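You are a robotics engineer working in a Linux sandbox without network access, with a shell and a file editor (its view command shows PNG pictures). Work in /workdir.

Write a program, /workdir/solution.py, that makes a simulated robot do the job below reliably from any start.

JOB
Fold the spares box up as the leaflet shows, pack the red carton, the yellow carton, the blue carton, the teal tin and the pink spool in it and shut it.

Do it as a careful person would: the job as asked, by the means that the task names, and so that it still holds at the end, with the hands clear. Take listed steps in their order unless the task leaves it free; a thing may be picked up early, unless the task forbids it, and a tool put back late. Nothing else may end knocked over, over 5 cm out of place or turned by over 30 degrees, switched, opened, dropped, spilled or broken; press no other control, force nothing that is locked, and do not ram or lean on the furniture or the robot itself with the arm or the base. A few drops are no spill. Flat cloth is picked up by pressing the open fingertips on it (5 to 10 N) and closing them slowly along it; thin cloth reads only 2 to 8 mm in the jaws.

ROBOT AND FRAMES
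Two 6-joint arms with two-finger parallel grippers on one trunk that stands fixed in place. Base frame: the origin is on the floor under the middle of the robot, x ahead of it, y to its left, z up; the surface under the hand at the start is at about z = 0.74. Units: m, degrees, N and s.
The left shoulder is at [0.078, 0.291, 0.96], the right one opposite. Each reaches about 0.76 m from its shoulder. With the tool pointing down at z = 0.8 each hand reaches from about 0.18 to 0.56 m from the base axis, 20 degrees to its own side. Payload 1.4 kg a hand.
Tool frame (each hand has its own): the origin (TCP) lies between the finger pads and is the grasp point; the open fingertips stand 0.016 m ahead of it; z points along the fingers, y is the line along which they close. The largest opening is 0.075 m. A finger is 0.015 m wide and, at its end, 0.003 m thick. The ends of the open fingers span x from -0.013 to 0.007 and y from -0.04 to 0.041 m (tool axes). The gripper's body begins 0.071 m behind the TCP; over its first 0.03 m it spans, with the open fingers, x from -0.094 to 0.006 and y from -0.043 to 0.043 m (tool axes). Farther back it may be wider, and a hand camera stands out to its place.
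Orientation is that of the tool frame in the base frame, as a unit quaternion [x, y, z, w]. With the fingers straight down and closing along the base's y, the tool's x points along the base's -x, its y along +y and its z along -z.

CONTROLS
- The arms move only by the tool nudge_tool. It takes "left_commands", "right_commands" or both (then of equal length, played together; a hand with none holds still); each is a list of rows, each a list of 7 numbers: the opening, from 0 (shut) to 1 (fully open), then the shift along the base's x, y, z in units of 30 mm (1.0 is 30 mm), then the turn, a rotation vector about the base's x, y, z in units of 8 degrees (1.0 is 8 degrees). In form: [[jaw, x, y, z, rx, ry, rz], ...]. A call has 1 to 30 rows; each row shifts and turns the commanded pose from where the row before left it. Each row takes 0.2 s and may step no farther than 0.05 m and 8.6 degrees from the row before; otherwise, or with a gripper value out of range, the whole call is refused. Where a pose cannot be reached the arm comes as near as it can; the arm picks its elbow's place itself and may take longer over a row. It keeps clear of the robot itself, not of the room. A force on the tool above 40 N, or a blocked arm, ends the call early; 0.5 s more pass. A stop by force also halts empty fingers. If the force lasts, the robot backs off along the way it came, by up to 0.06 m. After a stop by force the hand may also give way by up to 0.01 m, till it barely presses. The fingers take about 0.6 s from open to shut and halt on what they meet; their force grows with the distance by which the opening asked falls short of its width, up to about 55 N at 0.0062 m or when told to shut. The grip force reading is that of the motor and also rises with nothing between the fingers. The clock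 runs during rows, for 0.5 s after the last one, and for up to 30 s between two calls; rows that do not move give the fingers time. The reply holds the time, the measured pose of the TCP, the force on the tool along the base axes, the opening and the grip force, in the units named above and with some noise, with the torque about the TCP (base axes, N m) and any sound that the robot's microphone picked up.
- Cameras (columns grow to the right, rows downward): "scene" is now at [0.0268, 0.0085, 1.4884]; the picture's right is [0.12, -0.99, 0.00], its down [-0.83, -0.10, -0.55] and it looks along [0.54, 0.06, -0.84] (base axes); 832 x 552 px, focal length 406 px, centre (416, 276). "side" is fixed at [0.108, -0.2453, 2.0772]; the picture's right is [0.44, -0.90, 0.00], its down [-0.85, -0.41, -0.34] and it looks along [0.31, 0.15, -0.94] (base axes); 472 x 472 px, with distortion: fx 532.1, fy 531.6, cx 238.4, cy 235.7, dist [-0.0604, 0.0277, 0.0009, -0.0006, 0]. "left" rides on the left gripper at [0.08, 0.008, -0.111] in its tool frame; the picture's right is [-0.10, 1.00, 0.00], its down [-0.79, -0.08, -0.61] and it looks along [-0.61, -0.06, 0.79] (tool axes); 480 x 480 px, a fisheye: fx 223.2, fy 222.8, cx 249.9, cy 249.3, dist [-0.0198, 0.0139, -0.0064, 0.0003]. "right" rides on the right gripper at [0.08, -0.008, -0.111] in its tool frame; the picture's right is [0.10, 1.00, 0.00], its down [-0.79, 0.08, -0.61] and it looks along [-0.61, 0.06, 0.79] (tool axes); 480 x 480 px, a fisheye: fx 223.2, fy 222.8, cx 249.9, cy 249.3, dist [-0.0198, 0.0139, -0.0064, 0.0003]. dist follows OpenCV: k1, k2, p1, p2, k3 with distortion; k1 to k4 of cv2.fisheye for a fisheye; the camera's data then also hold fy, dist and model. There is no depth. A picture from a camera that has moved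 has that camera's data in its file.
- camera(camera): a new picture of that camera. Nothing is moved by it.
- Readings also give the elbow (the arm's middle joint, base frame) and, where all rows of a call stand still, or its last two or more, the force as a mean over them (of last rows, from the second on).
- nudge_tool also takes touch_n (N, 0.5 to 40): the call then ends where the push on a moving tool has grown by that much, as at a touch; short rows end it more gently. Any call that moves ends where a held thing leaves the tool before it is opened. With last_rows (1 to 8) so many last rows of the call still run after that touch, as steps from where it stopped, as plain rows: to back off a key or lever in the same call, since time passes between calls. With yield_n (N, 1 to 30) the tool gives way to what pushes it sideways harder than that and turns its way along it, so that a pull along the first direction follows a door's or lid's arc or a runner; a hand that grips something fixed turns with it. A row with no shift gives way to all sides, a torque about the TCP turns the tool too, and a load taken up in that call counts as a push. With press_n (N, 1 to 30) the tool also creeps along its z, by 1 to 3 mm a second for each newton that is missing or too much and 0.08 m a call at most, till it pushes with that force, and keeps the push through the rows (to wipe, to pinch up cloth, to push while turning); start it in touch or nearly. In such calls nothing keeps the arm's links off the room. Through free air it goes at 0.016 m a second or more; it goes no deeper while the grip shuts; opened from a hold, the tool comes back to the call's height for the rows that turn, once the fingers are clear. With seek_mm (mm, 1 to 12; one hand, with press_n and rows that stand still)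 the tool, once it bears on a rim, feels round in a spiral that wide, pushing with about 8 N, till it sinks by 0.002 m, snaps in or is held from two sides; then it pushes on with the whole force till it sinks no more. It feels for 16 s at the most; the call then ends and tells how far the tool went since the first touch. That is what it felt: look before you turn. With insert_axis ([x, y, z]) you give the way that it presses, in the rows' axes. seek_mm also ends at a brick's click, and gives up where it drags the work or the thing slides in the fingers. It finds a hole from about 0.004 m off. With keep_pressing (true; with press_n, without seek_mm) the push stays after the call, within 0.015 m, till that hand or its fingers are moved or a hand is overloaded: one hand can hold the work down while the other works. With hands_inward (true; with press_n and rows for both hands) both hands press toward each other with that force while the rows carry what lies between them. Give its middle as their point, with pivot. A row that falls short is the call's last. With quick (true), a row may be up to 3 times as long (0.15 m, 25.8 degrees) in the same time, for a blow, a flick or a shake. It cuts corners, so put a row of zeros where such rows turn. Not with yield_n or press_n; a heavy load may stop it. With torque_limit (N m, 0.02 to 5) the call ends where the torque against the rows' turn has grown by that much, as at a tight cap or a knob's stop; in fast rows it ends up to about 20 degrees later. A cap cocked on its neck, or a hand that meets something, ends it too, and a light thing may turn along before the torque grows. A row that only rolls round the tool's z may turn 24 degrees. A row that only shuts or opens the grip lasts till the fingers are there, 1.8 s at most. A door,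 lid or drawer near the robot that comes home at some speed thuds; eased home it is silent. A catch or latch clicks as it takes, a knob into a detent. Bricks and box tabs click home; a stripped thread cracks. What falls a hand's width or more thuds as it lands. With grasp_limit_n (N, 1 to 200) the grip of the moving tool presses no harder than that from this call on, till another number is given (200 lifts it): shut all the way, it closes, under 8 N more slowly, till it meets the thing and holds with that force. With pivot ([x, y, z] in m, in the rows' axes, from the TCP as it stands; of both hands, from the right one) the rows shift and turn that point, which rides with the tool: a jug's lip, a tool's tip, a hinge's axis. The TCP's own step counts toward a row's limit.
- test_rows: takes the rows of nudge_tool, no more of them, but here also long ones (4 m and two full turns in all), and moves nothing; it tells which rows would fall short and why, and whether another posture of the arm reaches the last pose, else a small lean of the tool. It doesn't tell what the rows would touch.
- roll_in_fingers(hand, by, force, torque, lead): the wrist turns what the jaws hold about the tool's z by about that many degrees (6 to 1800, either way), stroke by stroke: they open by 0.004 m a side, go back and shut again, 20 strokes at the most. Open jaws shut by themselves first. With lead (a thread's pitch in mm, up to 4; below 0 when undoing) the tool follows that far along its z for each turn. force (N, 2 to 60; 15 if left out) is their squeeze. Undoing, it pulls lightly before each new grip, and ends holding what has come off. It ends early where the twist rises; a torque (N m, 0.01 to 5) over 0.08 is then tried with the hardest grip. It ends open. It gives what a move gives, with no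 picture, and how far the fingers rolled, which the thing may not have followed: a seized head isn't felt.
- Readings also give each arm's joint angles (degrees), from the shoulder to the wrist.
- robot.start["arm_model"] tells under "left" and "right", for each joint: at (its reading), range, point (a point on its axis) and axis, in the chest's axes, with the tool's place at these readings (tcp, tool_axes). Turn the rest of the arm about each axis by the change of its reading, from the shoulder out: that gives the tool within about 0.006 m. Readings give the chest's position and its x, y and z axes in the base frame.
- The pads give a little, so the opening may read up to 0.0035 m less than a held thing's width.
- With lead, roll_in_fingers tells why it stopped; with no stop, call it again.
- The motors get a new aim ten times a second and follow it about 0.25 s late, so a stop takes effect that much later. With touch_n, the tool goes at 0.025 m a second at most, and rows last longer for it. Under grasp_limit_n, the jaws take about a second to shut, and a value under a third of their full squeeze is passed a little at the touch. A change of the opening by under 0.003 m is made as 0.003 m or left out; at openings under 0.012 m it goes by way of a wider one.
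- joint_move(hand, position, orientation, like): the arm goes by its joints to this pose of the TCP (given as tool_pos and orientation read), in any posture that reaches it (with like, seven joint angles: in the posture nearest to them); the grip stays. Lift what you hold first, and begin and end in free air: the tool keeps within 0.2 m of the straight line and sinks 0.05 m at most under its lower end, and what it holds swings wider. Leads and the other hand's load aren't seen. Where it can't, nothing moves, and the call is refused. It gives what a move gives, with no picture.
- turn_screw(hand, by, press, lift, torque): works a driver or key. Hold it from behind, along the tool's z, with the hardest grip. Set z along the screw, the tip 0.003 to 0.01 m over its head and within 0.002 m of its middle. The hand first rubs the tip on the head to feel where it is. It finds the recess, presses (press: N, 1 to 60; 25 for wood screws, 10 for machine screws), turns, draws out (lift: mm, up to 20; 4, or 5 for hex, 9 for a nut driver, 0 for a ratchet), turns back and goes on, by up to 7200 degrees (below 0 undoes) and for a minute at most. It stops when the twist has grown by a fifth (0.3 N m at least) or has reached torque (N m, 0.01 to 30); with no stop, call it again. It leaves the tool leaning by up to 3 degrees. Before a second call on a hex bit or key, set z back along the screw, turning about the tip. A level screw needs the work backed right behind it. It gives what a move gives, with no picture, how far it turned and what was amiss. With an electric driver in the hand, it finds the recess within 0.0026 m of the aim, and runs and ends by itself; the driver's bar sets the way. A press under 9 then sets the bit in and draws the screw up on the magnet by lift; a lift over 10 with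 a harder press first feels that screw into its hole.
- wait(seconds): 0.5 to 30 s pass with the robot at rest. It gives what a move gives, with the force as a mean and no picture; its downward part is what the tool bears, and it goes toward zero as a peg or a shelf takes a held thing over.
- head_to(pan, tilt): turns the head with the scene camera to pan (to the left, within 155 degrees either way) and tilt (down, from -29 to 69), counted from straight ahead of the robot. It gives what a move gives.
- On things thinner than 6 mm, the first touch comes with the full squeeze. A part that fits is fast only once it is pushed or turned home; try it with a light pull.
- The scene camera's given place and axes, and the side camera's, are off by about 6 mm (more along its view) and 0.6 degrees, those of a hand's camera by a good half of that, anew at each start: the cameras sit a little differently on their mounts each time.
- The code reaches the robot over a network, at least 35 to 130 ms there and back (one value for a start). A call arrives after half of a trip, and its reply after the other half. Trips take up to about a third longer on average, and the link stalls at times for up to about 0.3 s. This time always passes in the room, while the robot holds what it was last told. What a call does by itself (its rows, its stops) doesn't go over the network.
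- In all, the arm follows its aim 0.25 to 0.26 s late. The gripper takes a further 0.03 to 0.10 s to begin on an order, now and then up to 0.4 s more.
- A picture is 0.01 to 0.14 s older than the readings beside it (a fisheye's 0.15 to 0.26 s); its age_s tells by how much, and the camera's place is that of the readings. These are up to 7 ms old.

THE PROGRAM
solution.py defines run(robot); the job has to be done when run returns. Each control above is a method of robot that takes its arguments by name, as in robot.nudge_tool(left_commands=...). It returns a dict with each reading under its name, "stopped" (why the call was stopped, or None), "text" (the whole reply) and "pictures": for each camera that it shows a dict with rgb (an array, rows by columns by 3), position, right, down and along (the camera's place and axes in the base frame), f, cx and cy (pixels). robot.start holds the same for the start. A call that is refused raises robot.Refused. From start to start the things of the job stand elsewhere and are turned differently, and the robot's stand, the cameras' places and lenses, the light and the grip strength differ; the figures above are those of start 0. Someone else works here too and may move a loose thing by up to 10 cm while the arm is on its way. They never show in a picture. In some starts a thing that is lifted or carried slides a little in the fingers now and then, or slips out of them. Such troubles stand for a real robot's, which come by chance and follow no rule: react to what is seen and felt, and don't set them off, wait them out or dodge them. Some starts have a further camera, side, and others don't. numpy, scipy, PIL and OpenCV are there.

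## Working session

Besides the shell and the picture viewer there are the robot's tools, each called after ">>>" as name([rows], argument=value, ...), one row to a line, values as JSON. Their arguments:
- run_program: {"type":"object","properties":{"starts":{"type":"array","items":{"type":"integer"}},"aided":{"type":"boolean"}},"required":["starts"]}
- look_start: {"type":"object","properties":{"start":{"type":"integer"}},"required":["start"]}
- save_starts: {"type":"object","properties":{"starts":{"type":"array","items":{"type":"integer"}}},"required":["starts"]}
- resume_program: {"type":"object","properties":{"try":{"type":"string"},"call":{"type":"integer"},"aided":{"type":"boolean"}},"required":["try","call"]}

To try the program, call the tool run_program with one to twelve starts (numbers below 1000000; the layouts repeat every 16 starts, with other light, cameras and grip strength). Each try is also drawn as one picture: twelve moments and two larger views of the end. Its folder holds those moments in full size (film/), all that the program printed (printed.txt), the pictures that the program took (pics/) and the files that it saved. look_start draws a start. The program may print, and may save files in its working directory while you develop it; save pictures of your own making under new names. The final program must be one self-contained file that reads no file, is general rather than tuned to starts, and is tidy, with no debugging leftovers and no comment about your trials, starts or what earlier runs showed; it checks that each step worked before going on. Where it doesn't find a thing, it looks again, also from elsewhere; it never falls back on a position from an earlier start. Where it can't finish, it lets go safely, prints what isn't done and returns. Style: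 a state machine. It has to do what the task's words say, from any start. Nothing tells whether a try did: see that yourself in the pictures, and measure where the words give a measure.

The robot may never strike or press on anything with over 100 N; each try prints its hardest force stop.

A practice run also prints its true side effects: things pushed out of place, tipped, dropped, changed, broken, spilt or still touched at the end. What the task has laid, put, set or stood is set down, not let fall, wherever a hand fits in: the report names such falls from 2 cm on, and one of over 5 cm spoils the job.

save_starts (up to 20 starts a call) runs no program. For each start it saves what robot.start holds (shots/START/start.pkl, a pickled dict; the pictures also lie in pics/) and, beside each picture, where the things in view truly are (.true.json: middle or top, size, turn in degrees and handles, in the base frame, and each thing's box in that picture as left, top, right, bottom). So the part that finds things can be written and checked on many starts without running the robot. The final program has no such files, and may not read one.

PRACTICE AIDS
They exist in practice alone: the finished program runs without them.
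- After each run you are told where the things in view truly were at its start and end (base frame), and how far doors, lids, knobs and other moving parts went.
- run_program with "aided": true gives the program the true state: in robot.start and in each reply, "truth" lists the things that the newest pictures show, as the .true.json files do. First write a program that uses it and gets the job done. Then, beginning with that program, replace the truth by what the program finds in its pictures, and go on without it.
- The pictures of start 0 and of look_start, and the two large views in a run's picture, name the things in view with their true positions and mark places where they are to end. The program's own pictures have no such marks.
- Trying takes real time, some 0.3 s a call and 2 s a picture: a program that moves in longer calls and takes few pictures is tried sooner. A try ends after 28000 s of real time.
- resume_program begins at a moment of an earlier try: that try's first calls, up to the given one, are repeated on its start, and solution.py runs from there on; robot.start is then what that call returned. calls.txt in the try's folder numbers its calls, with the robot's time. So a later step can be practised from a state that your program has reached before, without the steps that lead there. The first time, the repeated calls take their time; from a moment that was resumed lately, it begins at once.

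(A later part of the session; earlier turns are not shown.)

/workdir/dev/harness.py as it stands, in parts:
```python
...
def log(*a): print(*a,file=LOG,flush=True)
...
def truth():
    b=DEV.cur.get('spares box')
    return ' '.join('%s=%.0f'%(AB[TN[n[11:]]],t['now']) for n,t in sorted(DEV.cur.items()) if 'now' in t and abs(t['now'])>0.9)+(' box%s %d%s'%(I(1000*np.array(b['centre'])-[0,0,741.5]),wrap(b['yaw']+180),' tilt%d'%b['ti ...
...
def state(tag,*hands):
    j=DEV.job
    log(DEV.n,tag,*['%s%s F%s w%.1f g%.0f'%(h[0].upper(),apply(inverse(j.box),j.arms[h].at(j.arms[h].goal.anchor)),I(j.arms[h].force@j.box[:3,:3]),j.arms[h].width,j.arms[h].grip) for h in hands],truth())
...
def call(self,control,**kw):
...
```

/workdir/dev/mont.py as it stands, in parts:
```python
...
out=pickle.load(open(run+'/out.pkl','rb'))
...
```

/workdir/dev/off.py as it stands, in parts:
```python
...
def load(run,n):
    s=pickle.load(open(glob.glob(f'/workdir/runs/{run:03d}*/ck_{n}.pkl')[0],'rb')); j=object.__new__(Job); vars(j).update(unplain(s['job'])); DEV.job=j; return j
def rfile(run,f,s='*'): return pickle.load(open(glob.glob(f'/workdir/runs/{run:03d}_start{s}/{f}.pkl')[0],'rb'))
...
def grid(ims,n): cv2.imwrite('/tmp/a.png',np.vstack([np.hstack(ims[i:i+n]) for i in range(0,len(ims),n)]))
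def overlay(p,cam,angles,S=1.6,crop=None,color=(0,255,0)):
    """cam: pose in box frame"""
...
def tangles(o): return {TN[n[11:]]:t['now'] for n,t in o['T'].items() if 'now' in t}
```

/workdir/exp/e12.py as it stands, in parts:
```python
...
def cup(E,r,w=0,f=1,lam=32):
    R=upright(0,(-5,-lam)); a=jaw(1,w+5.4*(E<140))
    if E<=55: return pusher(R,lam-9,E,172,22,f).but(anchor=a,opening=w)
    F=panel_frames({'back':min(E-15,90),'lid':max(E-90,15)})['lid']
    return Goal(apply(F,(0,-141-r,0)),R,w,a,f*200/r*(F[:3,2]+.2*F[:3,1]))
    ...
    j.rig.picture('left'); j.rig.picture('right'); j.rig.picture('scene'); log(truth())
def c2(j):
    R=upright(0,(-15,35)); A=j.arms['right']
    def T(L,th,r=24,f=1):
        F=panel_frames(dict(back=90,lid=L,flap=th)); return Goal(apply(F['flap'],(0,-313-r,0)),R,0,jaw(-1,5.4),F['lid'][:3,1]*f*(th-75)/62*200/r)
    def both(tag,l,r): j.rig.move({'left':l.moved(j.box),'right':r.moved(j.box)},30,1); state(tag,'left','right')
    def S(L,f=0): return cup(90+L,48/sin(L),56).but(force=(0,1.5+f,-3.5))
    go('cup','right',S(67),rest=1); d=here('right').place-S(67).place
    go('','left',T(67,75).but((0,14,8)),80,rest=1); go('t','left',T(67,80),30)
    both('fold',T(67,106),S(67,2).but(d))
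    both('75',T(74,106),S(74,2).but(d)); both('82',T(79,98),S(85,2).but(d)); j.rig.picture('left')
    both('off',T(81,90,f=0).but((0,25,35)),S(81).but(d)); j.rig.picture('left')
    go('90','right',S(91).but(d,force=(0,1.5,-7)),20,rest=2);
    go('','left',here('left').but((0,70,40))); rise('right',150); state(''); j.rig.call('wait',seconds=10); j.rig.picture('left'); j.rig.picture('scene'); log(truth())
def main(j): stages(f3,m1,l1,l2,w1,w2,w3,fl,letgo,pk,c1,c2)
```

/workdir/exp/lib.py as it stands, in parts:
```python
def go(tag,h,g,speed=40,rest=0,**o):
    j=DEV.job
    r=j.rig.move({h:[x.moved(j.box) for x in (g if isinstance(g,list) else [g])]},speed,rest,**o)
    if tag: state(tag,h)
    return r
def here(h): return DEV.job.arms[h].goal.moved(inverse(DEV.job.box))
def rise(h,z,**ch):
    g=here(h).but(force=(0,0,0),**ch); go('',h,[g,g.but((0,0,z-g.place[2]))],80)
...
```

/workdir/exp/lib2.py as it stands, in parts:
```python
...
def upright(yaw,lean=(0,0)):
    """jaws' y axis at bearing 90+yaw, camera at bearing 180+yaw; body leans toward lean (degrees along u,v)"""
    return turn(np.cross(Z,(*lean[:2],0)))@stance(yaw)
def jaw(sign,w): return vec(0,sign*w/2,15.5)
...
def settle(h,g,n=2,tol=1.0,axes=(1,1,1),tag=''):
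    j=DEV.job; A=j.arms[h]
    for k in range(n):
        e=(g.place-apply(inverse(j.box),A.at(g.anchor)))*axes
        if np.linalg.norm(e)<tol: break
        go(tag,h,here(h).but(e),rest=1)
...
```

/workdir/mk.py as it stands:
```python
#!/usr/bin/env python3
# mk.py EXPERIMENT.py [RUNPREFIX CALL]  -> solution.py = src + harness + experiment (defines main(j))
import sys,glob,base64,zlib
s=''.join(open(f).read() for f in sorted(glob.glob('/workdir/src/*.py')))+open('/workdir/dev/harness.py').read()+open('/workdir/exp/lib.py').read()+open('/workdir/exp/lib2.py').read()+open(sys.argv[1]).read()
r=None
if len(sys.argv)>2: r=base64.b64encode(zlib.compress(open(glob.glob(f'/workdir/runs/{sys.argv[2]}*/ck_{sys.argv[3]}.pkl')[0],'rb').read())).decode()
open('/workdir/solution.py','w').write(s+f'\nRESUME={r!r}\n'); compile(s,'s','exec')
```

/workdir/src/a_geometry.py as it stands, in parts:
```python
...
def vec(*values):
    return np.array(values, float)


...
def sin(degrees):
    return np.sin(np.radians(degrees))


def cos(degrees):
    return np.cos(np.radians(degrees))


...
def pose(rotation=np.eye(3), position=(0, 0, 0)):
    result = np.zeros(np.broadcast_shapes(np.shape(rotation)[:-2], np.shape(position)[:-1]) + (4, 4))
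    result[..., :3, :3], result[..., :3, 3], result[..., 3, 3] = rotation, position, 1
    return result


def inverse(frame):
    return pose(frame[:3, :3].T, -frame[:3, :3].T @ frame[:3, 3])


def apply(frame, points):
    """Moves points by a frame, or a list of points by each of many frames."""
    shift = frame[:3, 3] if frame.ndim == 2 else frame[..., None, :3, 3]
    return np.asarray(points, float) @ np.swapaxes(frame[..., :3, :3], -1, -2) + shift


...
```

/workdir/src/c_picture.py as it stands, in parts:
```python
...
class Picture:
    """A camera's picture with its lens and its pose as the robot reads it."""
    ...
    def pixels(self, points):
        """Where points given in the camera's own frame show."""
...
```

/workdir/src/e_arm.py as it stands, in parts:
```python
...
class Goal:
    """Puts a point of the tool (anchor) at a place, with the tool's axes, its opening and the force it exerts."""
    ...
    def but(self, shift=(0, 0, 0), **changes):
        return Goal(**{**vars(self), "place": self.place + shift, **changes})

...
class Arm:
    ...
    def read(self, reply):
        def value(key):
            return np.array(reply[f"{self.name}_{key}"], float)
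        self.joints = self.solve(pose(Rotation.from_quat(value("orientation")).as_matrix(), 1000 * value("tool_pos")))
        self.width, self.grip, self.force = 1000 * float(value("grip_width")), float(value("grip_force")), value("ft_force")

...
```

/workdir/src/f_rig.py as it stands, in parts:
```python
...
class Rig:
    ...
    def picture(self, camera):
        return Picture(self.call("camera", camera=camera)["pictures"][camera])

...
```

```bash
cd /workdir && python3 - <<'E'
s=open('exp/e12.py').read()
i=s.index('def c2(j):'); k=s.index('def main(j)')
s=s[:i]+'''def c2(j):
    R=upright(0,(-15,35)); w=28
    def T(L,th,f=1):
        v=-91.5+172*sin(L); z=52.6+172*cos(L); low=v+1.5+20*cos(th+L-90)
        return Goal((0,low,z-(v-low+w*R[1,1])*cos(L)/sin(L)+w*R[2,1]),R,w,jaw(1,w),(0,-f*(th-75)/15,-1.5*f))
    def S(L,f=0): return cup(90+L,48/sin(L),56).but(force=(0,1.5+f,-3.5))
    go('cup','right',S(63,1),rest=1)
    go('','left',T(74,55,0).but((0,0,35)),80,rest=1); go('t','left',T(74,55,0),50,rest=1); settle('left',T(74,55,0),tag='s')
    go('fold','left',T(74,116),30,rest=1);  j.rig.picture('left')
    go('82','left',[T(78,113),T(82,110)],30,rest=1); j.rig.picture('left')
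    go('r','right',S(84,1),30,rest=1)
    go('off','left',T(82,90,f=0).but((0,25,35))); j.rig.picture('left')
    go('90','right',S(91).but(force=(0,2.5,-7)),20,rest=2);
    go('','left',here('left').but((0,70,40))); rise('right',150); state(''); j.rig.call('wait',seconds=10); j.rig.picture('left'); j.rig.picture('scene'); log(truth())
'''+s[k:]
open('exp/e12.py','w').write(s)
E
./mk.py exp/e12.py 067 535
```

```text
(no output)
```

>>> resume_program(try="067_start11", call=535, aided=true)

```text
start 11: the program ran to its end; ended at 1272 s after 18 calls; force stops 0; side effects: none; picture: runs/069_start11/film.png
truly, at the start (base frame, m): spares box middle [0.439, -0.161, 0.741], turned -179.0 degrees; red carton middle [0.283, 0.11, 0.751], turned -91.0 degrees; spares box inside top [0.439, -0.163, 0.743], turned -179.0 degrees; yellow carton middle [0.372, 0.09, 0.751], turned -105.0 degrees; blue carton middle [0.527, 0.086, 0.751], turned -97.0 degrees; teal tin middle [0.365, 0.164, 0.751], turned -97.0 degrees; pink spool middle [0.477, 0.172, 0.748], turned -100.0 degrees; spares box right side middle [0.313, -0.163, 0.741], turned to 0.0 degrees (shut 90.0, open 0.0); spares box right back ear middle [0.316, -0.279, 0.741], turned to 0.0 degrees (shut 90.0, open 0.0); spares box right front ear middle [0.311, -0.046, 0.741], turned to -0.0 degrees (shut 90.0, open 0.0); spares box back wall middle [0.442, -0.277, 0.741], turned to -0.0 degrees (shut 90.0, open 0.0); spares box front wall middle [0.437, -0.045, 0.741], turned to -0.0 degrees (shut 90.0, open 0.0); spares box wall top middle [0.437, -0.017, 0.741], turned to -0.0 degrees (shut 90.0, open 0.0); spares box inner wall middle [0.436, 0.011, 0.741], turned to 0.0 degrees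 (shut 90.0, open 0.0); spares box left side middle [0.566, -0.159, 0.741], turned to 0.0 degrees (shut 90.0, open 0.0); spares box left back ear middle [0.568, -0.274, 0.741], turned to 0.0 degrees (shut 90.0, open 0.0)
truly, at the end (base frame, m): spares box middle [0.397, -0.097, 0.741], turned 175.0 degrees; spares box lid middle [0.396, -0.105, 0.794], turned to 90.6 degrees (shut 90.0, open 0.0); spares box back wall middle [0.389, -0.19, 0.766], turned to 87.3 degrees (shut 90.0, open 0.0); spares box wall top middle [0.404, -0.009, 0.791], turned to 88.1 degrees (shut 90.0, open 0.0); spares box right back ear middle [0.315, -0.179, 0.766], turned to 89.4 degrees (shut 90.0, open 0.0); spares box lid flap middle [0.403, -0.018, 0.777], turned to 88.6 degrees (shut 90.0, open 0.0); spares box front wall middle [0.404, -0.006, 0.766], turned to 89.4 degrees (shut 90.0, open 0.0); spares box inner wall middle [0.404, -0.013, 0.767], turned to 91.1 degrees (shut 90.0, open 0.0); spares box left lid wing middle [0.493, -0.109, 0.775], turned to 89.8 degrees (shut 90.0, open 0.0); spares box right lid wing middle [0.299, -0.093, 0.775], turned to 88.7 degrees (shut 90.0, open 0.0); spares box left side middle [0.498, -0.106, 0.766], turned to 89.6 degrees (shut 90.0, open 0.0); spares box right side middle [0.295, -0.089, 0.766], turned to 90.1 degrees (shut 90.0, open 0.0); box leaflet middle [0.721, -0.204, 0.873], turned -93.0 degrees
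truly, parts that move: spares box right side turns from 90 (shut) to 0 (open) degrees: 0 at the start, 0 to 90.1 on the way, 90.1 at the end; spares box right back ear turns from 90 (shut) to 0 (open) degrees: 0 at the start, 0 to 90 on the way, 89.4 at the end; spares box right front ear turns from 90 (shut) to 0 (open) degrees: -0 at the start, -0 to 89.6 on the way, 89.6 at the end; spares box back wall turns from 90 (shut) to 0 (open) degrees: -0 at the start, -0 to 90.5 on the way, 87.3 at the end; spares box front wall turns from 90 (shut) to 0 (open) degrees: -0 at the start, -0 to 89.4 on the way, 89.4 at the end; spares box wall top turns from 90 (shut) to 0 (open) degrees: -0 at the start, -0 to 88.1 on the way, 88.1 at the end; spares box inner wall turns from 90 (shut) to 0 (open) degrees: 0 at the start, 0 to 91.1 on the way, 91.1 at the end; spares box left side turns from 90 (shut) to 0 (open) degrees: 0 at the start, 0 to 89.6 on the way, 89.6 at the end
```

```bash
cd /workdir && ./lq
```

```text
== 069_start11
536 cup R[ -3.5 -45.7  70.2] F[1 -1 1] w56.3 g0 BW=90 Wf=90 L=70 Fl=73 Wn=89 box[397 -99 0] -5
538 t L[-5.5 84.5 87.4] F[-1 1 0] w28.3 g1 BW=90 Wf=90 L=72 Fl=75 Wn=89 box[397 -99 0] -5
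539 s L[-3.7 88.1 79.8] F[-1 0 2] w28.3 g0 BW=90 Wf=90 L=74 Fl=74 Wn=89 box[397 -99 0] -5
540 s L[ 2.3 90.1 83.4] F[-1 0 1] w28.3 g0 BW=90 Wf=90 L=73 Fl=74 Wn=89 box[397 -99 0] -5
541 fold L[-2.  69.  77.7] F[-1 4 1] w28.4 g1 BW=86 Wf=90 L=79 Fl=108 Wn=89 box[397 -99 0] -5
543 82 L[-2.2 70.3 59.9] F[1 2 2] w28.1 g2 BW=87 Wf=90 L=85 Fl=112 Wn=89 box[396 -100 0] -5
545 r R[ -2.1 -47.6  59.1] F[-1 -4 5] w56.5 g2 BW=87 Wf=90 L=84 Fl=112 Wn=89 box[396 -100 0] -5
546 off L[ -5.6 101.4  89.9] F[0 -1 -1] w27.7 g0 BW=87 Wf=90 L=85 Fl=92 Wn=89 box[396 -99 0] -5
548 90 R[ -1.9 -46.8  49.8] F[0 -2 6] w56.8 g2 BW=90 Wf=90 L=92 Fl=88 Wn=89 box[396 -99 0] -5
550  BW=87 Wf=90 L=91 Fl=89 Wn=89 box[397 -97 0] -5
BW=87 Wf=90 L=91 Fl=89 Wn=89 box[397 -97 0] -5
CHECKPOINT 553 c2 t=1272
```

View /workdir/runs/069_start11/film.png

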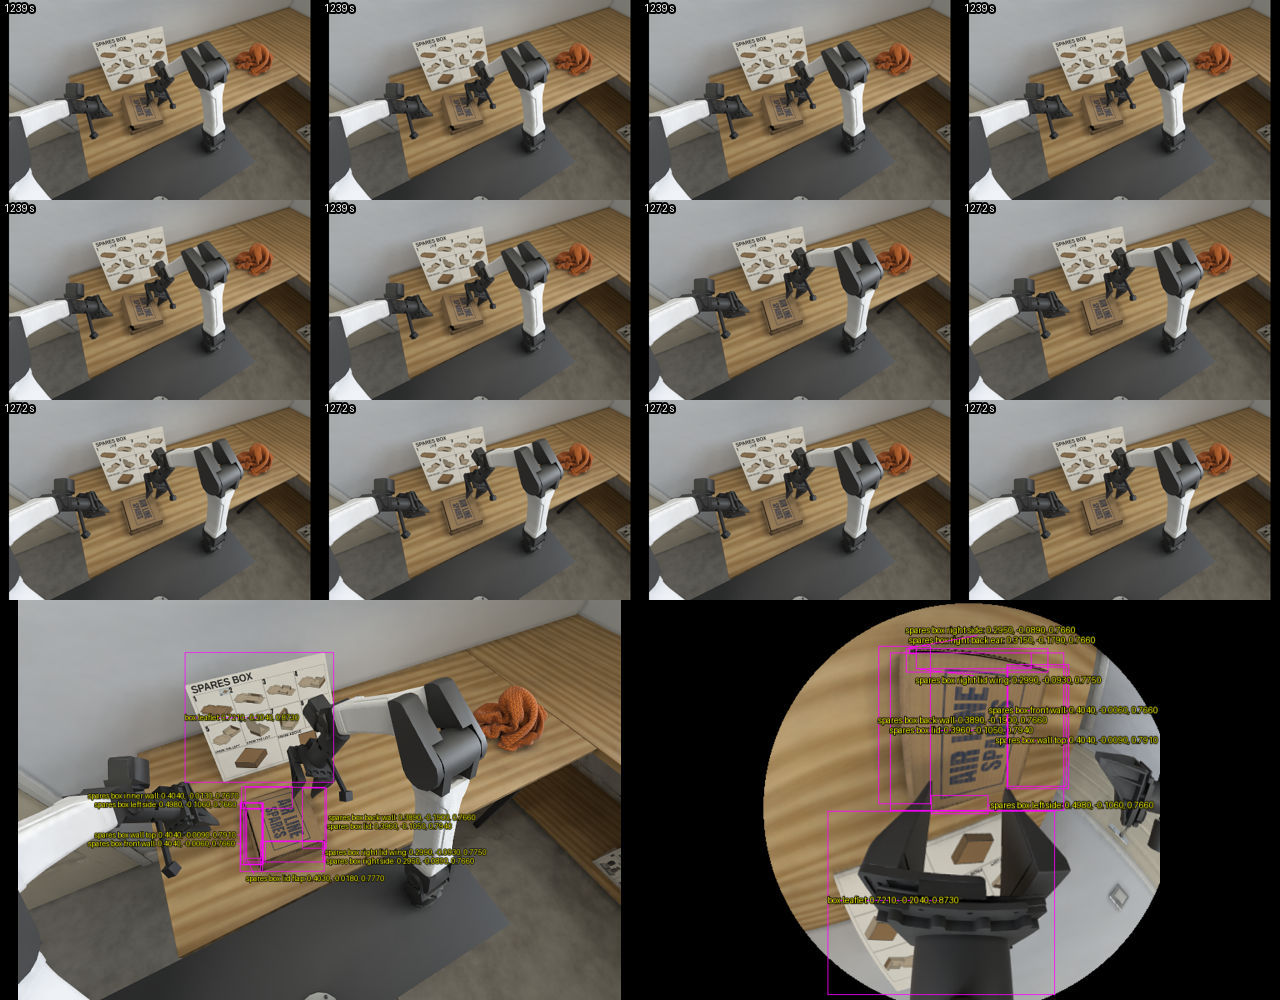

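```bash
cd /workdir
cat src/d_fit.py
```

```text
# ---------------------------------------------------------------- fitting the blank's lines to a picture

class Strokes:
    """The creases and cut edges of the flat blank, in short pieces."""

    def __init__(self):
        rows = []
        for index, panel in enumerate(PANELS.values()):
            for a, b, kind in zip(panel.corners, np.roll(panel.corners, -1, axis=0), panel.kinds):
                if kind != "-":
                    rows += self.pieces(index, a, b, kind, panel.corners.mean(0))
        for s in (-1, 1):
            rows += self.pieces(0, vec(s * 37, 85), vec(s * 75, 85), "o", vec(0, 0))
        self.panel, self.kind, self.middle, self.half, self.out = map(np.array, zip(*rows))

    @staticmethod
    def pieces(index, a, b, kind, inside):
        along = unit(b - a)
        a, b = a + 3 * along, b - 3 * along
        count = max(1, round(np.linalg.norm(b - a) / 19))
        out = vec(along[1], -along[0])
        out *= np.sign(out @ (a - inside))
        return [(index, kind, vec(*(a + (b - a) * (i + 0.5) / count), CARD / 2), vec(*(b - a) / count / 2, 0), vec(*out, 0))
                for i in range(count)]


STROKES = Strokes()


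def place_strokes(angles, face):
    """Middles, half lengths, outward directions and normals of the strokes on the given face of the card."""
    frames = panel_frames(angles)
    each = np.array([frames[name] for name in NAMES])[STROKES.panel]
    middle, half, out = (np.einsum("nij,nj->ni", each[:, :3, :3], v) for v in (STROKES.middle, STROKES.half, STROKES.out))
    normal = each[:, :3, 2]
    return middle + each[:, :3, 3] + normal * np.reshape(face, (-1, 1)) * CARD / 2, half, out, normal


class Evidence:
    """For each visible stroke, how much the picture looks like it at each offset across it."""
    STEP = 0.5

    def __init__(self, picture, camera, angles, reach):
        self.picture = picture
        eye, view = camera[:3, 3], inverse(camera)
        middle, half, out, normal = place_strokes(angles, 0)
        facing = (unit(eye - middle) * normal).sum(1)
        self.face = np.sign(facing)
        middle = middle + normal * self.face[:, None] * CARD / 2

        def show(points):
            return picture.pixels(apply(view, points))
        centre = show(middle)
        along = show(middle + half) - show(middle - half)
        across = unit(along[:, ::-1] * [1, -1])
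        scale = ((show(middle + out) - centre) * across).sum(1)
        across *= np.sign(scale)[:, None]
        rim = ((show(middle - normal * self.face[:, None] * CARD) - centre) * across).sum(1)
        kind = STROKES.kind.copy()
        slits = np.flatnonzero(kind == "s")
        gaps = np.linalg.norm(middle[slits, None] - middle[None, slits], axis=-1)
        paired = ((gaps < 12) & (out[slits] @ out[slits].T < -0.98)).any(1)
        kind[slits[~paired]] = "e"
        keep = picture.shows(centre) & (np.linalg.norm(along, axis=1) > 2.5) & ~hidden(panel_frames(angles), eye, middle)
        keep &= (np.abs(facing) > 0.15) | (kind == "e")
        self.index = np.flatnonzero(keep)
        self.centre, self.across, self.kind = centre[keep], across[keep], kind[keep]
        self.offsets = np.arange(-reach - 5, reach + 5.1, self.STEP)
        self.scores = np.zeros((len(self.index), len(self.offsets)))
        self.clear = np.zeros(self.scores.shape, bool)
        if len(self.index):
            line = show(middle[keep, None] + half[keep, None] * np.linspace(-0.9, 0.9, 10)[:, None])
            grid = line[:, :, None] + self.across[:, None, None] * self.offsets[:, None]
            self.rate(picture.sample(grid), picture.shows(grid), np.abs(scale[keep]), rim[keep])

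    def rate(self, tones, shown, scale, rim):
        warm = tones[..., 1] + tones[..., 2]
        usual = np.percentile(warm[:, :, len(self.offsets) // 2], 65)
        brown = shown & (np.abs(warm - usual) < 0.3)
        self.clear = ndimage.minimum_filter1d(brown.mean(1), 9, axis=1) > 0.85
        for i, profile in enumerate(tones.mean(1)):
            def slope(channel, sigma, order):
                width = sigma / self.STEP
                values = profile[:, channel] - profile[:, channel].mean()
                return ndimage.gaussian_filter1d(values, width, order=order, mode="nearest") * width ** order
            if self.kind[i] == "c":
                score = np.maximum(slope(0, max(1.1, 1.6 * scale[i]), 2), 0) / 0.022
            elif self.kind[i] == "e":
                step = np.hypot(slope(0, 1.1, 1) / 0.04, slope(1, 1.5, 1) / 0.025)
                dark = np.maximum(slope(0, max(1.0, rim[i] / 2), 2), 0) / 0.04
                dark = np.interp(self.offsets + rim[i] / 2, self.offsets, dark)
                score = step if rim[i] < 0.4 else np.maximum(dark, 0.3 * np.minimum(step, 2))
            else:
                score = np.abs(slope(0, max(1.0, (1.8 if self.kind[i] == "o" else 0.9) * scale[i]), 2)) / 0.05
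                score = np.interp(self.offsets + (0.8 * scale[i] if self.kind[i] == "s" else 0), self.offsets, score)
            peak = ndimage.maximum_filter1d(score, 13) + 1e-6
            self.scores[i] = (score / peak) ** 2 * peak ** 2 / (0.5 + peak ** 2) * self.clear[i]

    def shifts(self, camera, angles):
        """How far across themselves the strokes move in the picture with another pose."""
        middle = place_strokes(angles, self.face)[0][self.index]
        return ((self.picture.pixels(apply(inverse(camera), middle)) - self.centre) * self.across).sum(1)


class Fit:
    """Finds the parameters at which the blank's lines best lie on those of some pictures.

    model(x) gives the cameras' poses in the box frame and the crease angles; spread is how far
    each parameter is expected to lie from zero.
    """

    def __init__(self, pictures, model, spread):
        self.pictures, self.model, self.spread = pictures, model, np.asarray(spread, float)
        self.x = np.zeros(len(spread))
        self.random = np.random.default_rng(0)
        self.matched, self.share, self.error = 0, 0.0, self.spread
        self.seen = dict.fromkeys(NAMES, (0, 0))
        for reach, breadth in ((45, 1.0), (20, 0.35), (6, 0), (4, 0)):
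            if not self.linearise(reach):
                break
            if breadth:
                self.search(breadth)
            else:
                self.polish()
        self.cameras, self.angles = model(self.x)

    def linearise(self, reach):
        cameras, angles = self.model(self.x)
        self.evidence = [Evidence(p, c, angles, reach) for p, c in zip(self.pictures, cameras)]
        self.scores = np.vstack([e.scores for e in self.evidence])
        self.offsets = self.evidence[0].offsets
        columns = []
        for step in np.diag(self.spread * 0.01):
            cameras, angles = self.model(self.x + step)
            columns.append(np.concatenate([e.shifts(c, angles) for e, c in zip(self.evidence, cameras)]) / 0.01)
        self.slopes = np.array(columns).T
        return len(self.scores) >= 6

    def search(self, breadth):
        """Cross-entropy search, with the scores blurred as far as the candidates still scatter."""
        now = self.x / self.spread
        mean, cover = np.zeros(len(now)), np.eye(len(now)) * breadth ** 2
        rows = np.arange(len(self.scores))
        widths = vec(0.7, 1.5, 3, 6)
        blurred = np.array([ndimage.gaussian_filter1d(ndimage.maximum_filter1d(
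            self.scores, 1 + 2 * int(w), axis=1), w / Evidence.STEP * 0.6, axis=1) for w in widths])
        for _ in range(14):
            tries = self.random.multivariate_normal(mean, cover, 1500, method="cholesky")
            shifts = tries @ self.slopes.T
            level = np.abs(np.log(shifts.std(0)[:, None] * 0.35 / widths + 1e-9)).argmin(1)
            columns = np.clip((shifts - self.offsets[0]) / Evidence.STEP + 0.5, 0, len(self.offsets) - 1).astype(int)
            merit = blurred[level, rows][rows, columns].sum(1) - 0.25 * ((tries + now) ** 2).sum(1)
            best = tries[np.argsort(-merit)[:60]]
            mean = best.mean(0)
            cover = 0.75 * np.atleast_2d(np.cov(best.T)) + 0.25 * cover
        self.x = (now + mean) * self.spread

    def polish(self):
        """Robust least squares on the nearest peaks."""
        now, step = self.x / self.spread, np.zeros(len(self.x))
        for width in (2.0, 1.5, 1.0, 1.0):
            shifts = self.slopes @ step
            top = (self.scores * np.exp(-0.5 * ((self.offsets - shifts[:, None]) / (2 * width)) ** 2)).argmax(1)
            near = self.scores ** 2 * (np.abs(self.offsets - self.offsets[top, None]) < 1.6) + 1e-12
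            peaks = near @ self.offsets / near.sum(1)
            strength = np.sqrt(near.max(1))
            weight = strength / (1 + ((peaks - shifts) / width) ** 2) ** 2
            normal = (self.slopes.T * weight) @ self.slopes / 0.7 ** 2 + np.eye(len(now))
            step = np.linalg.solve(normal, self.slopes.T @ (weight * peaks) / 0.7 ** 2 - now)
        self.x = (now + step) * self.spread
        self.error = np.sqrt(np.diag(np.linalg.inv(normal))) * self.spread
        self.misses = peaks - self.slopes @ step
        self.hits = (np.abs(self.misses) < 1.5) & (strength > 0.3)
        clear = np.concatenate([e.clear[:, len(self.offsets) // 2] for e in self.evidence]) | self.hits
        panel = np.concatenate([STROKES.panel[e.index] for e in self.evidence])
        self.matched, self.share = int(self.hits.sum()), self.hits.sum() / max(1, clear.sum())
        self.seen = {name: (int(self.hits[panel == i].sum()), int(clear[panel == i].sum())) for i, name in enumerate(NAMES)}


def top_view(picture, camera, height, origin, size, pitch):
    """The picture's tones on a level plane, rows along x and columns along y, and where they are known."""
    x, y = np.mgrid[:size[0], :size[1]] * pitch + np.reshape(origin, (2, 1, 1))
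    points = apply(inverse(camera), np.dstack([x, y, np.full(x.shape, height)]))
    pixels = picture.pixels(points)
    return picture.sample(pixels), picture.shows(pixels) & (picture.fisheye | (points[..., 2] > 1))


def find_blank(picture):
    """A rough pose of the flat blank, from the pattern of its creases in the scene camera's picture."""
    origin, pitch, size = vec(-100, -900), 2.0, (540, 900)
    tones, known = top_view(picture, picture.pose, TABLE_Z + CARD, origin, size, pitch)
    warm = cv2.GaussianBlur(tones[..., 1] + tones[..., 2], (0, 0), 1.5)
    even = ndimage.minimum_filter(known, 9) & (ndimage.morphological_gradient(warm, 7) < 0.15)
    xx, xy, yy = (ndimage.gaussian_filter(tones[..., 0], 1.1, order=order, truncate=6) for order in ((2, 0), (1, 1), (0, 2)))
    middles, halves = (v[STROKES.kind == "c", :2] for v in (STROKES.middle, STROKES.half))
    best = (-np.inf, None)
    for yaw in np.arange(-60, 60, 1.0):
        plane = turn(Z * yaw)[:2, :2]
        total = 0
        for k in (0, 1):
            along, (a, b) = plane[:, k], plane[:, 1 - k]
            stroke = np.zeros((21, 21), np.uint8)
            cv2.line(stroke, *(tuple(np.int32(160 + 150 * s * along[::-1])) for s in (-1, 1)), 255, 1, cv2.LINE_AA, 4)
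            ridge = np.clip(a * a * xx + 2 * a * b * xy + b * b * yy, -0.02, 0.02) * even
            ridge = np.maximum(cv2.filter2D(ridge.astype(np.float32), -1, stroke / stroke.sum()), 0) ** 2
            ridge = cv2.GaussianBlur(ridge, (0, 0), 1.0) - cv2.GaussianBlur(ridge, (0, 0), 4.0)
            ridge = np.pad(ridge, 180)
            for i, j in np.int32(180.5 + middles[np.abs(halves[:, k]) > 1] @ plane.T / pitch):
                total = total + ridge[i:i + size[0], j:j + size[1]]
        if total.max() > best[0]:
            cell = np.unravel_index(total.argmax(), size)
            best = (total.max(), pose(turn(Z * yaw), (*(origin + pitch * np.array(cell)), TABLE_Z)))
    return best[1]
```

```bash
cd /workdir && cat dev/off.py dev/mont.py; du -sh runs; python3 - <<'E'
import glob,pickle
for f in sorted(glob.glob('runs/*/out.pkl')):
    try:
        o=pickle.load(open(f,'rb')); print(f[5:-8].replace('_start',':'),len(o),end=' | ')
    except Exception as e: print(f,'x',end=' | ')
E
ls -l --time-style=full-iso runs/053_start1 runs/052_start11 | head -12; stat -c '%y %n' runs/05[2-4]*/log.txt; df -h . | tail -1; free -g | head -2
```

```text
# offline: load solution.py's definitions and a checkpoint
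import os,glob,pickle,time
os.makedirs('/tmp/off',exist_ok=True); os.chdir('/tmp/off')
exec(compile(open('/workdir/solution.py').read(),'solution.py','exec'))
def log(*a): print(*a)
def load(run,n):
    s=pickle.load(open(glob.glob(f'/workdir/runs/{run:03d}*/ck_{n}.pkl')[0],'rb')); j=object.__new__(Job); vars(j).update(unplain(s['job'])); DEV.job=j; return j
def rfile(run,f,s='*'): return pickle.load(open(glob.glob(f'/workdir/runs/{run:03d}_start{s}/{f}.pkl')[0],'rb'))
def scatter(x,y,ylim,W=260,H=170):
    im=np.full((H,W,3),255,np.uint8); lo,hi=min(x.min(),0),max(x.max(),0)
    fx=lambda v:int(8+(W-16)*(v-lo)/(hi-lo+1e-9)); fy=lambda v:int(H/2-v/ylim*H/2)
    cv2.rectangle(im,(0,0),(W-1,H-1),(0,0,0)); cv2.line(im,(fx(0),0),(fx(0),H),(180,180,180))
    for v in (-1,0,1): cv2.line(im,(0,fy(v)),(W,fy(v)),(200,200,200))
    for a,b in zip(x,y): cv2.circle(im,(fx(a),fy(b)),2,(200,0,0),-1)
    cv2.putText(im,'%.0f..%.0f'%(lo,hi),(3,12),0,.4,(0,0,0)); return im
def grid(ims,n): cv2.imwrite('/tmp/a.png',np.vstack([np.hstack(ims[i:i+n]) for i in range(0,len(ims),n)]))
def overlay(p,cam,angles,S=1.6,crop=None,color=(0,255,0)):
    """cam: pose in box frame"""
    im=cv2.resize(p.rgb,None,fx=S,fy=S,interpolation=cv2.INTER_CUBIC); im=(255*(im/255.)**0.8).astype(np.uint8)
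    fr=panel_frames(angles); v=inverse(cam)
    for n,P in PANELS.items():
        face=3 if apply(inverse(fr[n]),cam[:3,3])[2]>1.5 else 0
        for a,b in zip(P.corners,np.roll(P.corners,-1,0)):
            pts=np.linspace(a,b,int(np.linalg.norm(a-b)/8)+2); pts=apply(fr[n],np.c_[pts,np.full(len(pts),face)])
            pts=pts[~hidden(fr,cam[:3,3],pts)]
            for q in ((p.pixels(apply(v,pts))+.5)*S-.5): cv2.circle(im,tuple((q*16).astype(int).tolist()),12,color,-1,cv2.LINE_AA,4)
    if p.fisheye: return np.ascontiguousarray(im[::-1,::-1,::-1][int(110*S):])
    c=(p.pixels(apply(v,vec(0,-60,40)))*S).astype(int); im=np.pad(im,((900,900),(900,900),(0,0)))
    return np.ascontiguousarray(im[c[1]+900-296:c[1]+900+296,c[0]+900-384:c[0]+900+384,::-1])
def tangles(o): return {TN[n[11:]]:t['now'] for n,t in o['T'].items() if 'now' in t}
# usage: mont.py [rNNN] [sSIZE] [indices into the run's shots]
import sys,glob,numpy as np,cv2
sys.path.insert(0,'/workdir/dev')
from cam import *
a=sys.argv[1:]
run=sorted(glob.glob('/workdir/runs/*'))[-1]
if a and a[0].startswith('r'): run=glob.glob('/workdir/runs/%03d*'%int(a.pop(0)[1:]))[0]
S=400
if a and a[0].startswith('s'): S=int(a.pop(0)[1:])
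out=pickle.load(open(run+'/out.pkl','rb'))
ims=[];ctr=[0.44,-0.16,0.76]
for i in (map(int,a) if a else range(len(out))):
    r=out[i]; (f,c),=r['pictures'].items(); im=c['rgb']
    for t in r.get('truth',[]):
        if t['name']=='spares box': ctr=np.array(t['centre'])+[0,0,.04]
    if f in('scene','side'):
        p=proj(c,ctr); h=0.25*c['f']/np.linalg.norm(np.array(ctr)-c['position']); k=2*h/S
        im=cv2.warpAffine(im,np.array([[k,0,p[0]-h],[0,k,p[1]-h]]),(S,S),flags=cv2.INTER_CUBIC|cv2.WARP_INVERSE_MAP)
    else: im=cv2.resize(np.ascontiguousarray(im[::-1,::-1][80:,30:430]),(S,S),interpolation=cv2.INTER_CUBIC)
    im=(255*(im/255.)**0.8).astype(np.uint8)
    cv2.putText(im,f'{i} {f}',(3,14),0,0.5,(0,255,255),1); ims.append(im)
n=min(len(ims),1600//S)
while len(ims)%n: ims.append(ims[0]*0)
Image.fromarray(np.vstack([np.hstack(ims[i:i+n]) for i in range(0,len(ims),n)])).save('/tmp/a.png')
1.7G	runs
003:7 12 | 004:11 22 | 005:11 4 | 006:11 5 | 007:11 5 | 008:11 5 | 009:11 37 | 009:22 37 | 010:11 22 | 011:11 2 | 012:11 1 | 013:11 0 | 014:11 0 | 015:11 3 | 016:11 3 | 017:11 2 | 018:11 2 | 019:11 0 | 020:11 36 | 021:11 4 | 022:11 6 | 023:11 16 | 024:11 6 | 025:11 8 | 026:11 4 | 027:11 9 | 028:11 9 | 029:11 7 | 030:11 3 | 031:11 7 | 032:11 0 | 033:11 5 | 034:11 7 | 035:11 0 | 036:11 7 | 037:11 91 | 037:22 91 | 037:43 91 | 038:11 9 | 039:11 3 | 040:11 16 | 041:11 10 | 042:11 6 | 043:11 31 | 044:11 20 | 045:11 1 | 046:11 6 | 047:11 0 | 048:11 4 | 049:11 4 | 050:11 4 | 051:11 4 | 052:11 6 | 053:1 36 | 053:13 36 | 053:3 36 | 053:6 31 | 054:11 12 | 055:11 55 | 056:11 1 | 057:11 38 | 058:11 10 | 059:11 22 | 060:11 11 | 061:11 0 | 062:11 26 | 063:11 28 | 064:11 3 | 065:11 32 | 066:11 30 | 067:11 9 | 068:11 4 | 069:11 5 | runs/052_start11:
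total 7320
-rw-r--r-- 1 agent agent  105194 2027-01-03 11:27:06.940741928 +0000 calls.pkl
-rw-r--r-- 1 agent agent    6776 1970-01-01 00:00:00.000000000 +0000 calls.txt
-rw-r--r-- 1 agent agent    7684 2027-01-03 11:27:06.936624988 +0000 ck_314.pkl
drwxr-xr-x 2 agent agent    4096 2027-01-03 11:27:22.253666400 +0000 film
-rw-r--r-- 1 agent agent 1022822 1970-01-01 00:00:00.000000000 +0000 film.png
-rw-r--r-- 1 agent agent    2209 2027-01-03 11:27:06.936624988 +0000 log.txt
-rw-r--r-- 1 agent agent 6249211 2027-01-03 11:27:06.937665840 +0000 out.pkl
drwxr-xr-x 2 agent agent    4096 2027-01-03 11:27:03.235497109 +0000 pics
-rw-r--r-- 1 agent agent       0 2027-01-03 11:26:02.309865440 +0000 printed.txt
-rw-r--r-- 1 agent agent   69066 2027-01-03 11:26:02.046019746 +0000 solution.py
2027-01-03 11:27:06.936624988 +0000 runs/052_start11/log.txt
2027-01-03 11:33:10.941679144 +0000 runs/053_start1/log.txt
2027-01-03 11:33:11.720707145 +0000 runs/053_start13/log.txt
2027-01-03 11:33:06.005678963 +0000 runs/053_start3/log.txt
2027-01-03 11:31:39.886610979 +0000 runs/053_start6/log.txt
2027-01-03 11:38:29.933690803 +0000 runs/054_start11/log.txt
/dev/vda        252G  3.2G   79G   4% /
               total        used        free      shared  buff/cache   available
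Mem:               3           0           2           0           1           3
```

```bash
cd /workdir && cat > dev/t30.py <<'E'
exec(open('/workdir/dev/off.py').read())
ims=[]
for run,i in ((43,9),(43,8),(44,19),(62,7),(62,6),(66,9)):
    o=rfile(run,'out')[i]; (c,d),=o['pictures'].items(); p=Picture(d)
    cam=inverse(o['box'])@(o['cam'] if c!='scene' else p.pose@o['head'])
    ims.append(cv2.resize(overlay(p,cam,tangles(o),1.6 if c!='scene' else 2.6),None,fx=.7,fy=.7,interpolation=cv2.INTER_AREA)); print(run,i,c)
grid(ims,3)
E
python3 dev/t30.py
```

```text
43 9 scene
43 8 right
44 19 scene
62 7 right
62 6 scene
66 9 scene
```

View /tmp/a.png

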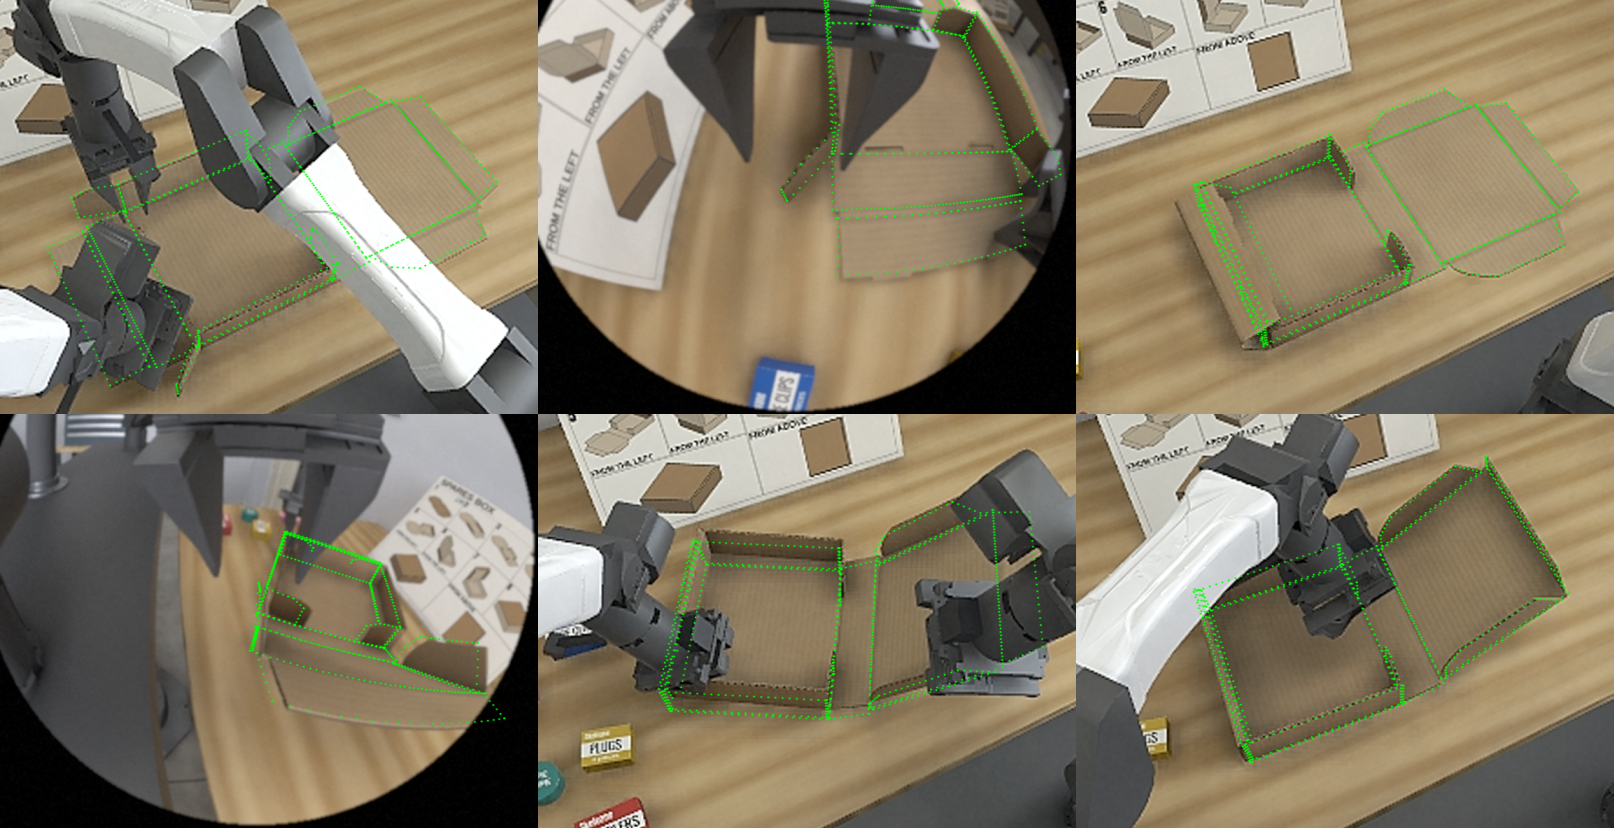

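```bash
cd /workdir && cat > dev/t31.py <<'E'
exec(open('/workdir/dev/off.py').read())
ims=[]
for run,i,at in ((58,9,(-40,40,30)),(66,5,(-40,-60,30)),(43,29,(0,60,30)),(52,5,(0,60,30)),(69,3,(0,60,30)),(46,4,(0,-20,30))):
    o=rfile(run,'out')[i]; (c,d),=o['pictures'].items(); p=Picture(d)
    cam=inverse(o['box'])@(o['cam'] if c!='scene' else p.pose@o['head'])
    q=p.pixels(apply(inverse(cam),vec(*at))); h=(130,95) if c!='scene' else (88,64)
    im=cv2.getRectSubPix(p.rgb,(2*h[0],2*h[1]),tuple(np.round(q)+.5))[...,::-1]
    if c!='scene': im=im[::-1,::-1]
    ims.append(cv2.resize(np.clip(im*1.3,0,255).astype(np.uint8),(520,380),interpolation=cv2.INTER_CUBIC)); print(run,i,c)
grid(ims,3)
E
python3 dev/t31.py
```

```text
58 9 right
66 5 right
43 29 left
52 5 right
69 3 left
46 4 scene
```

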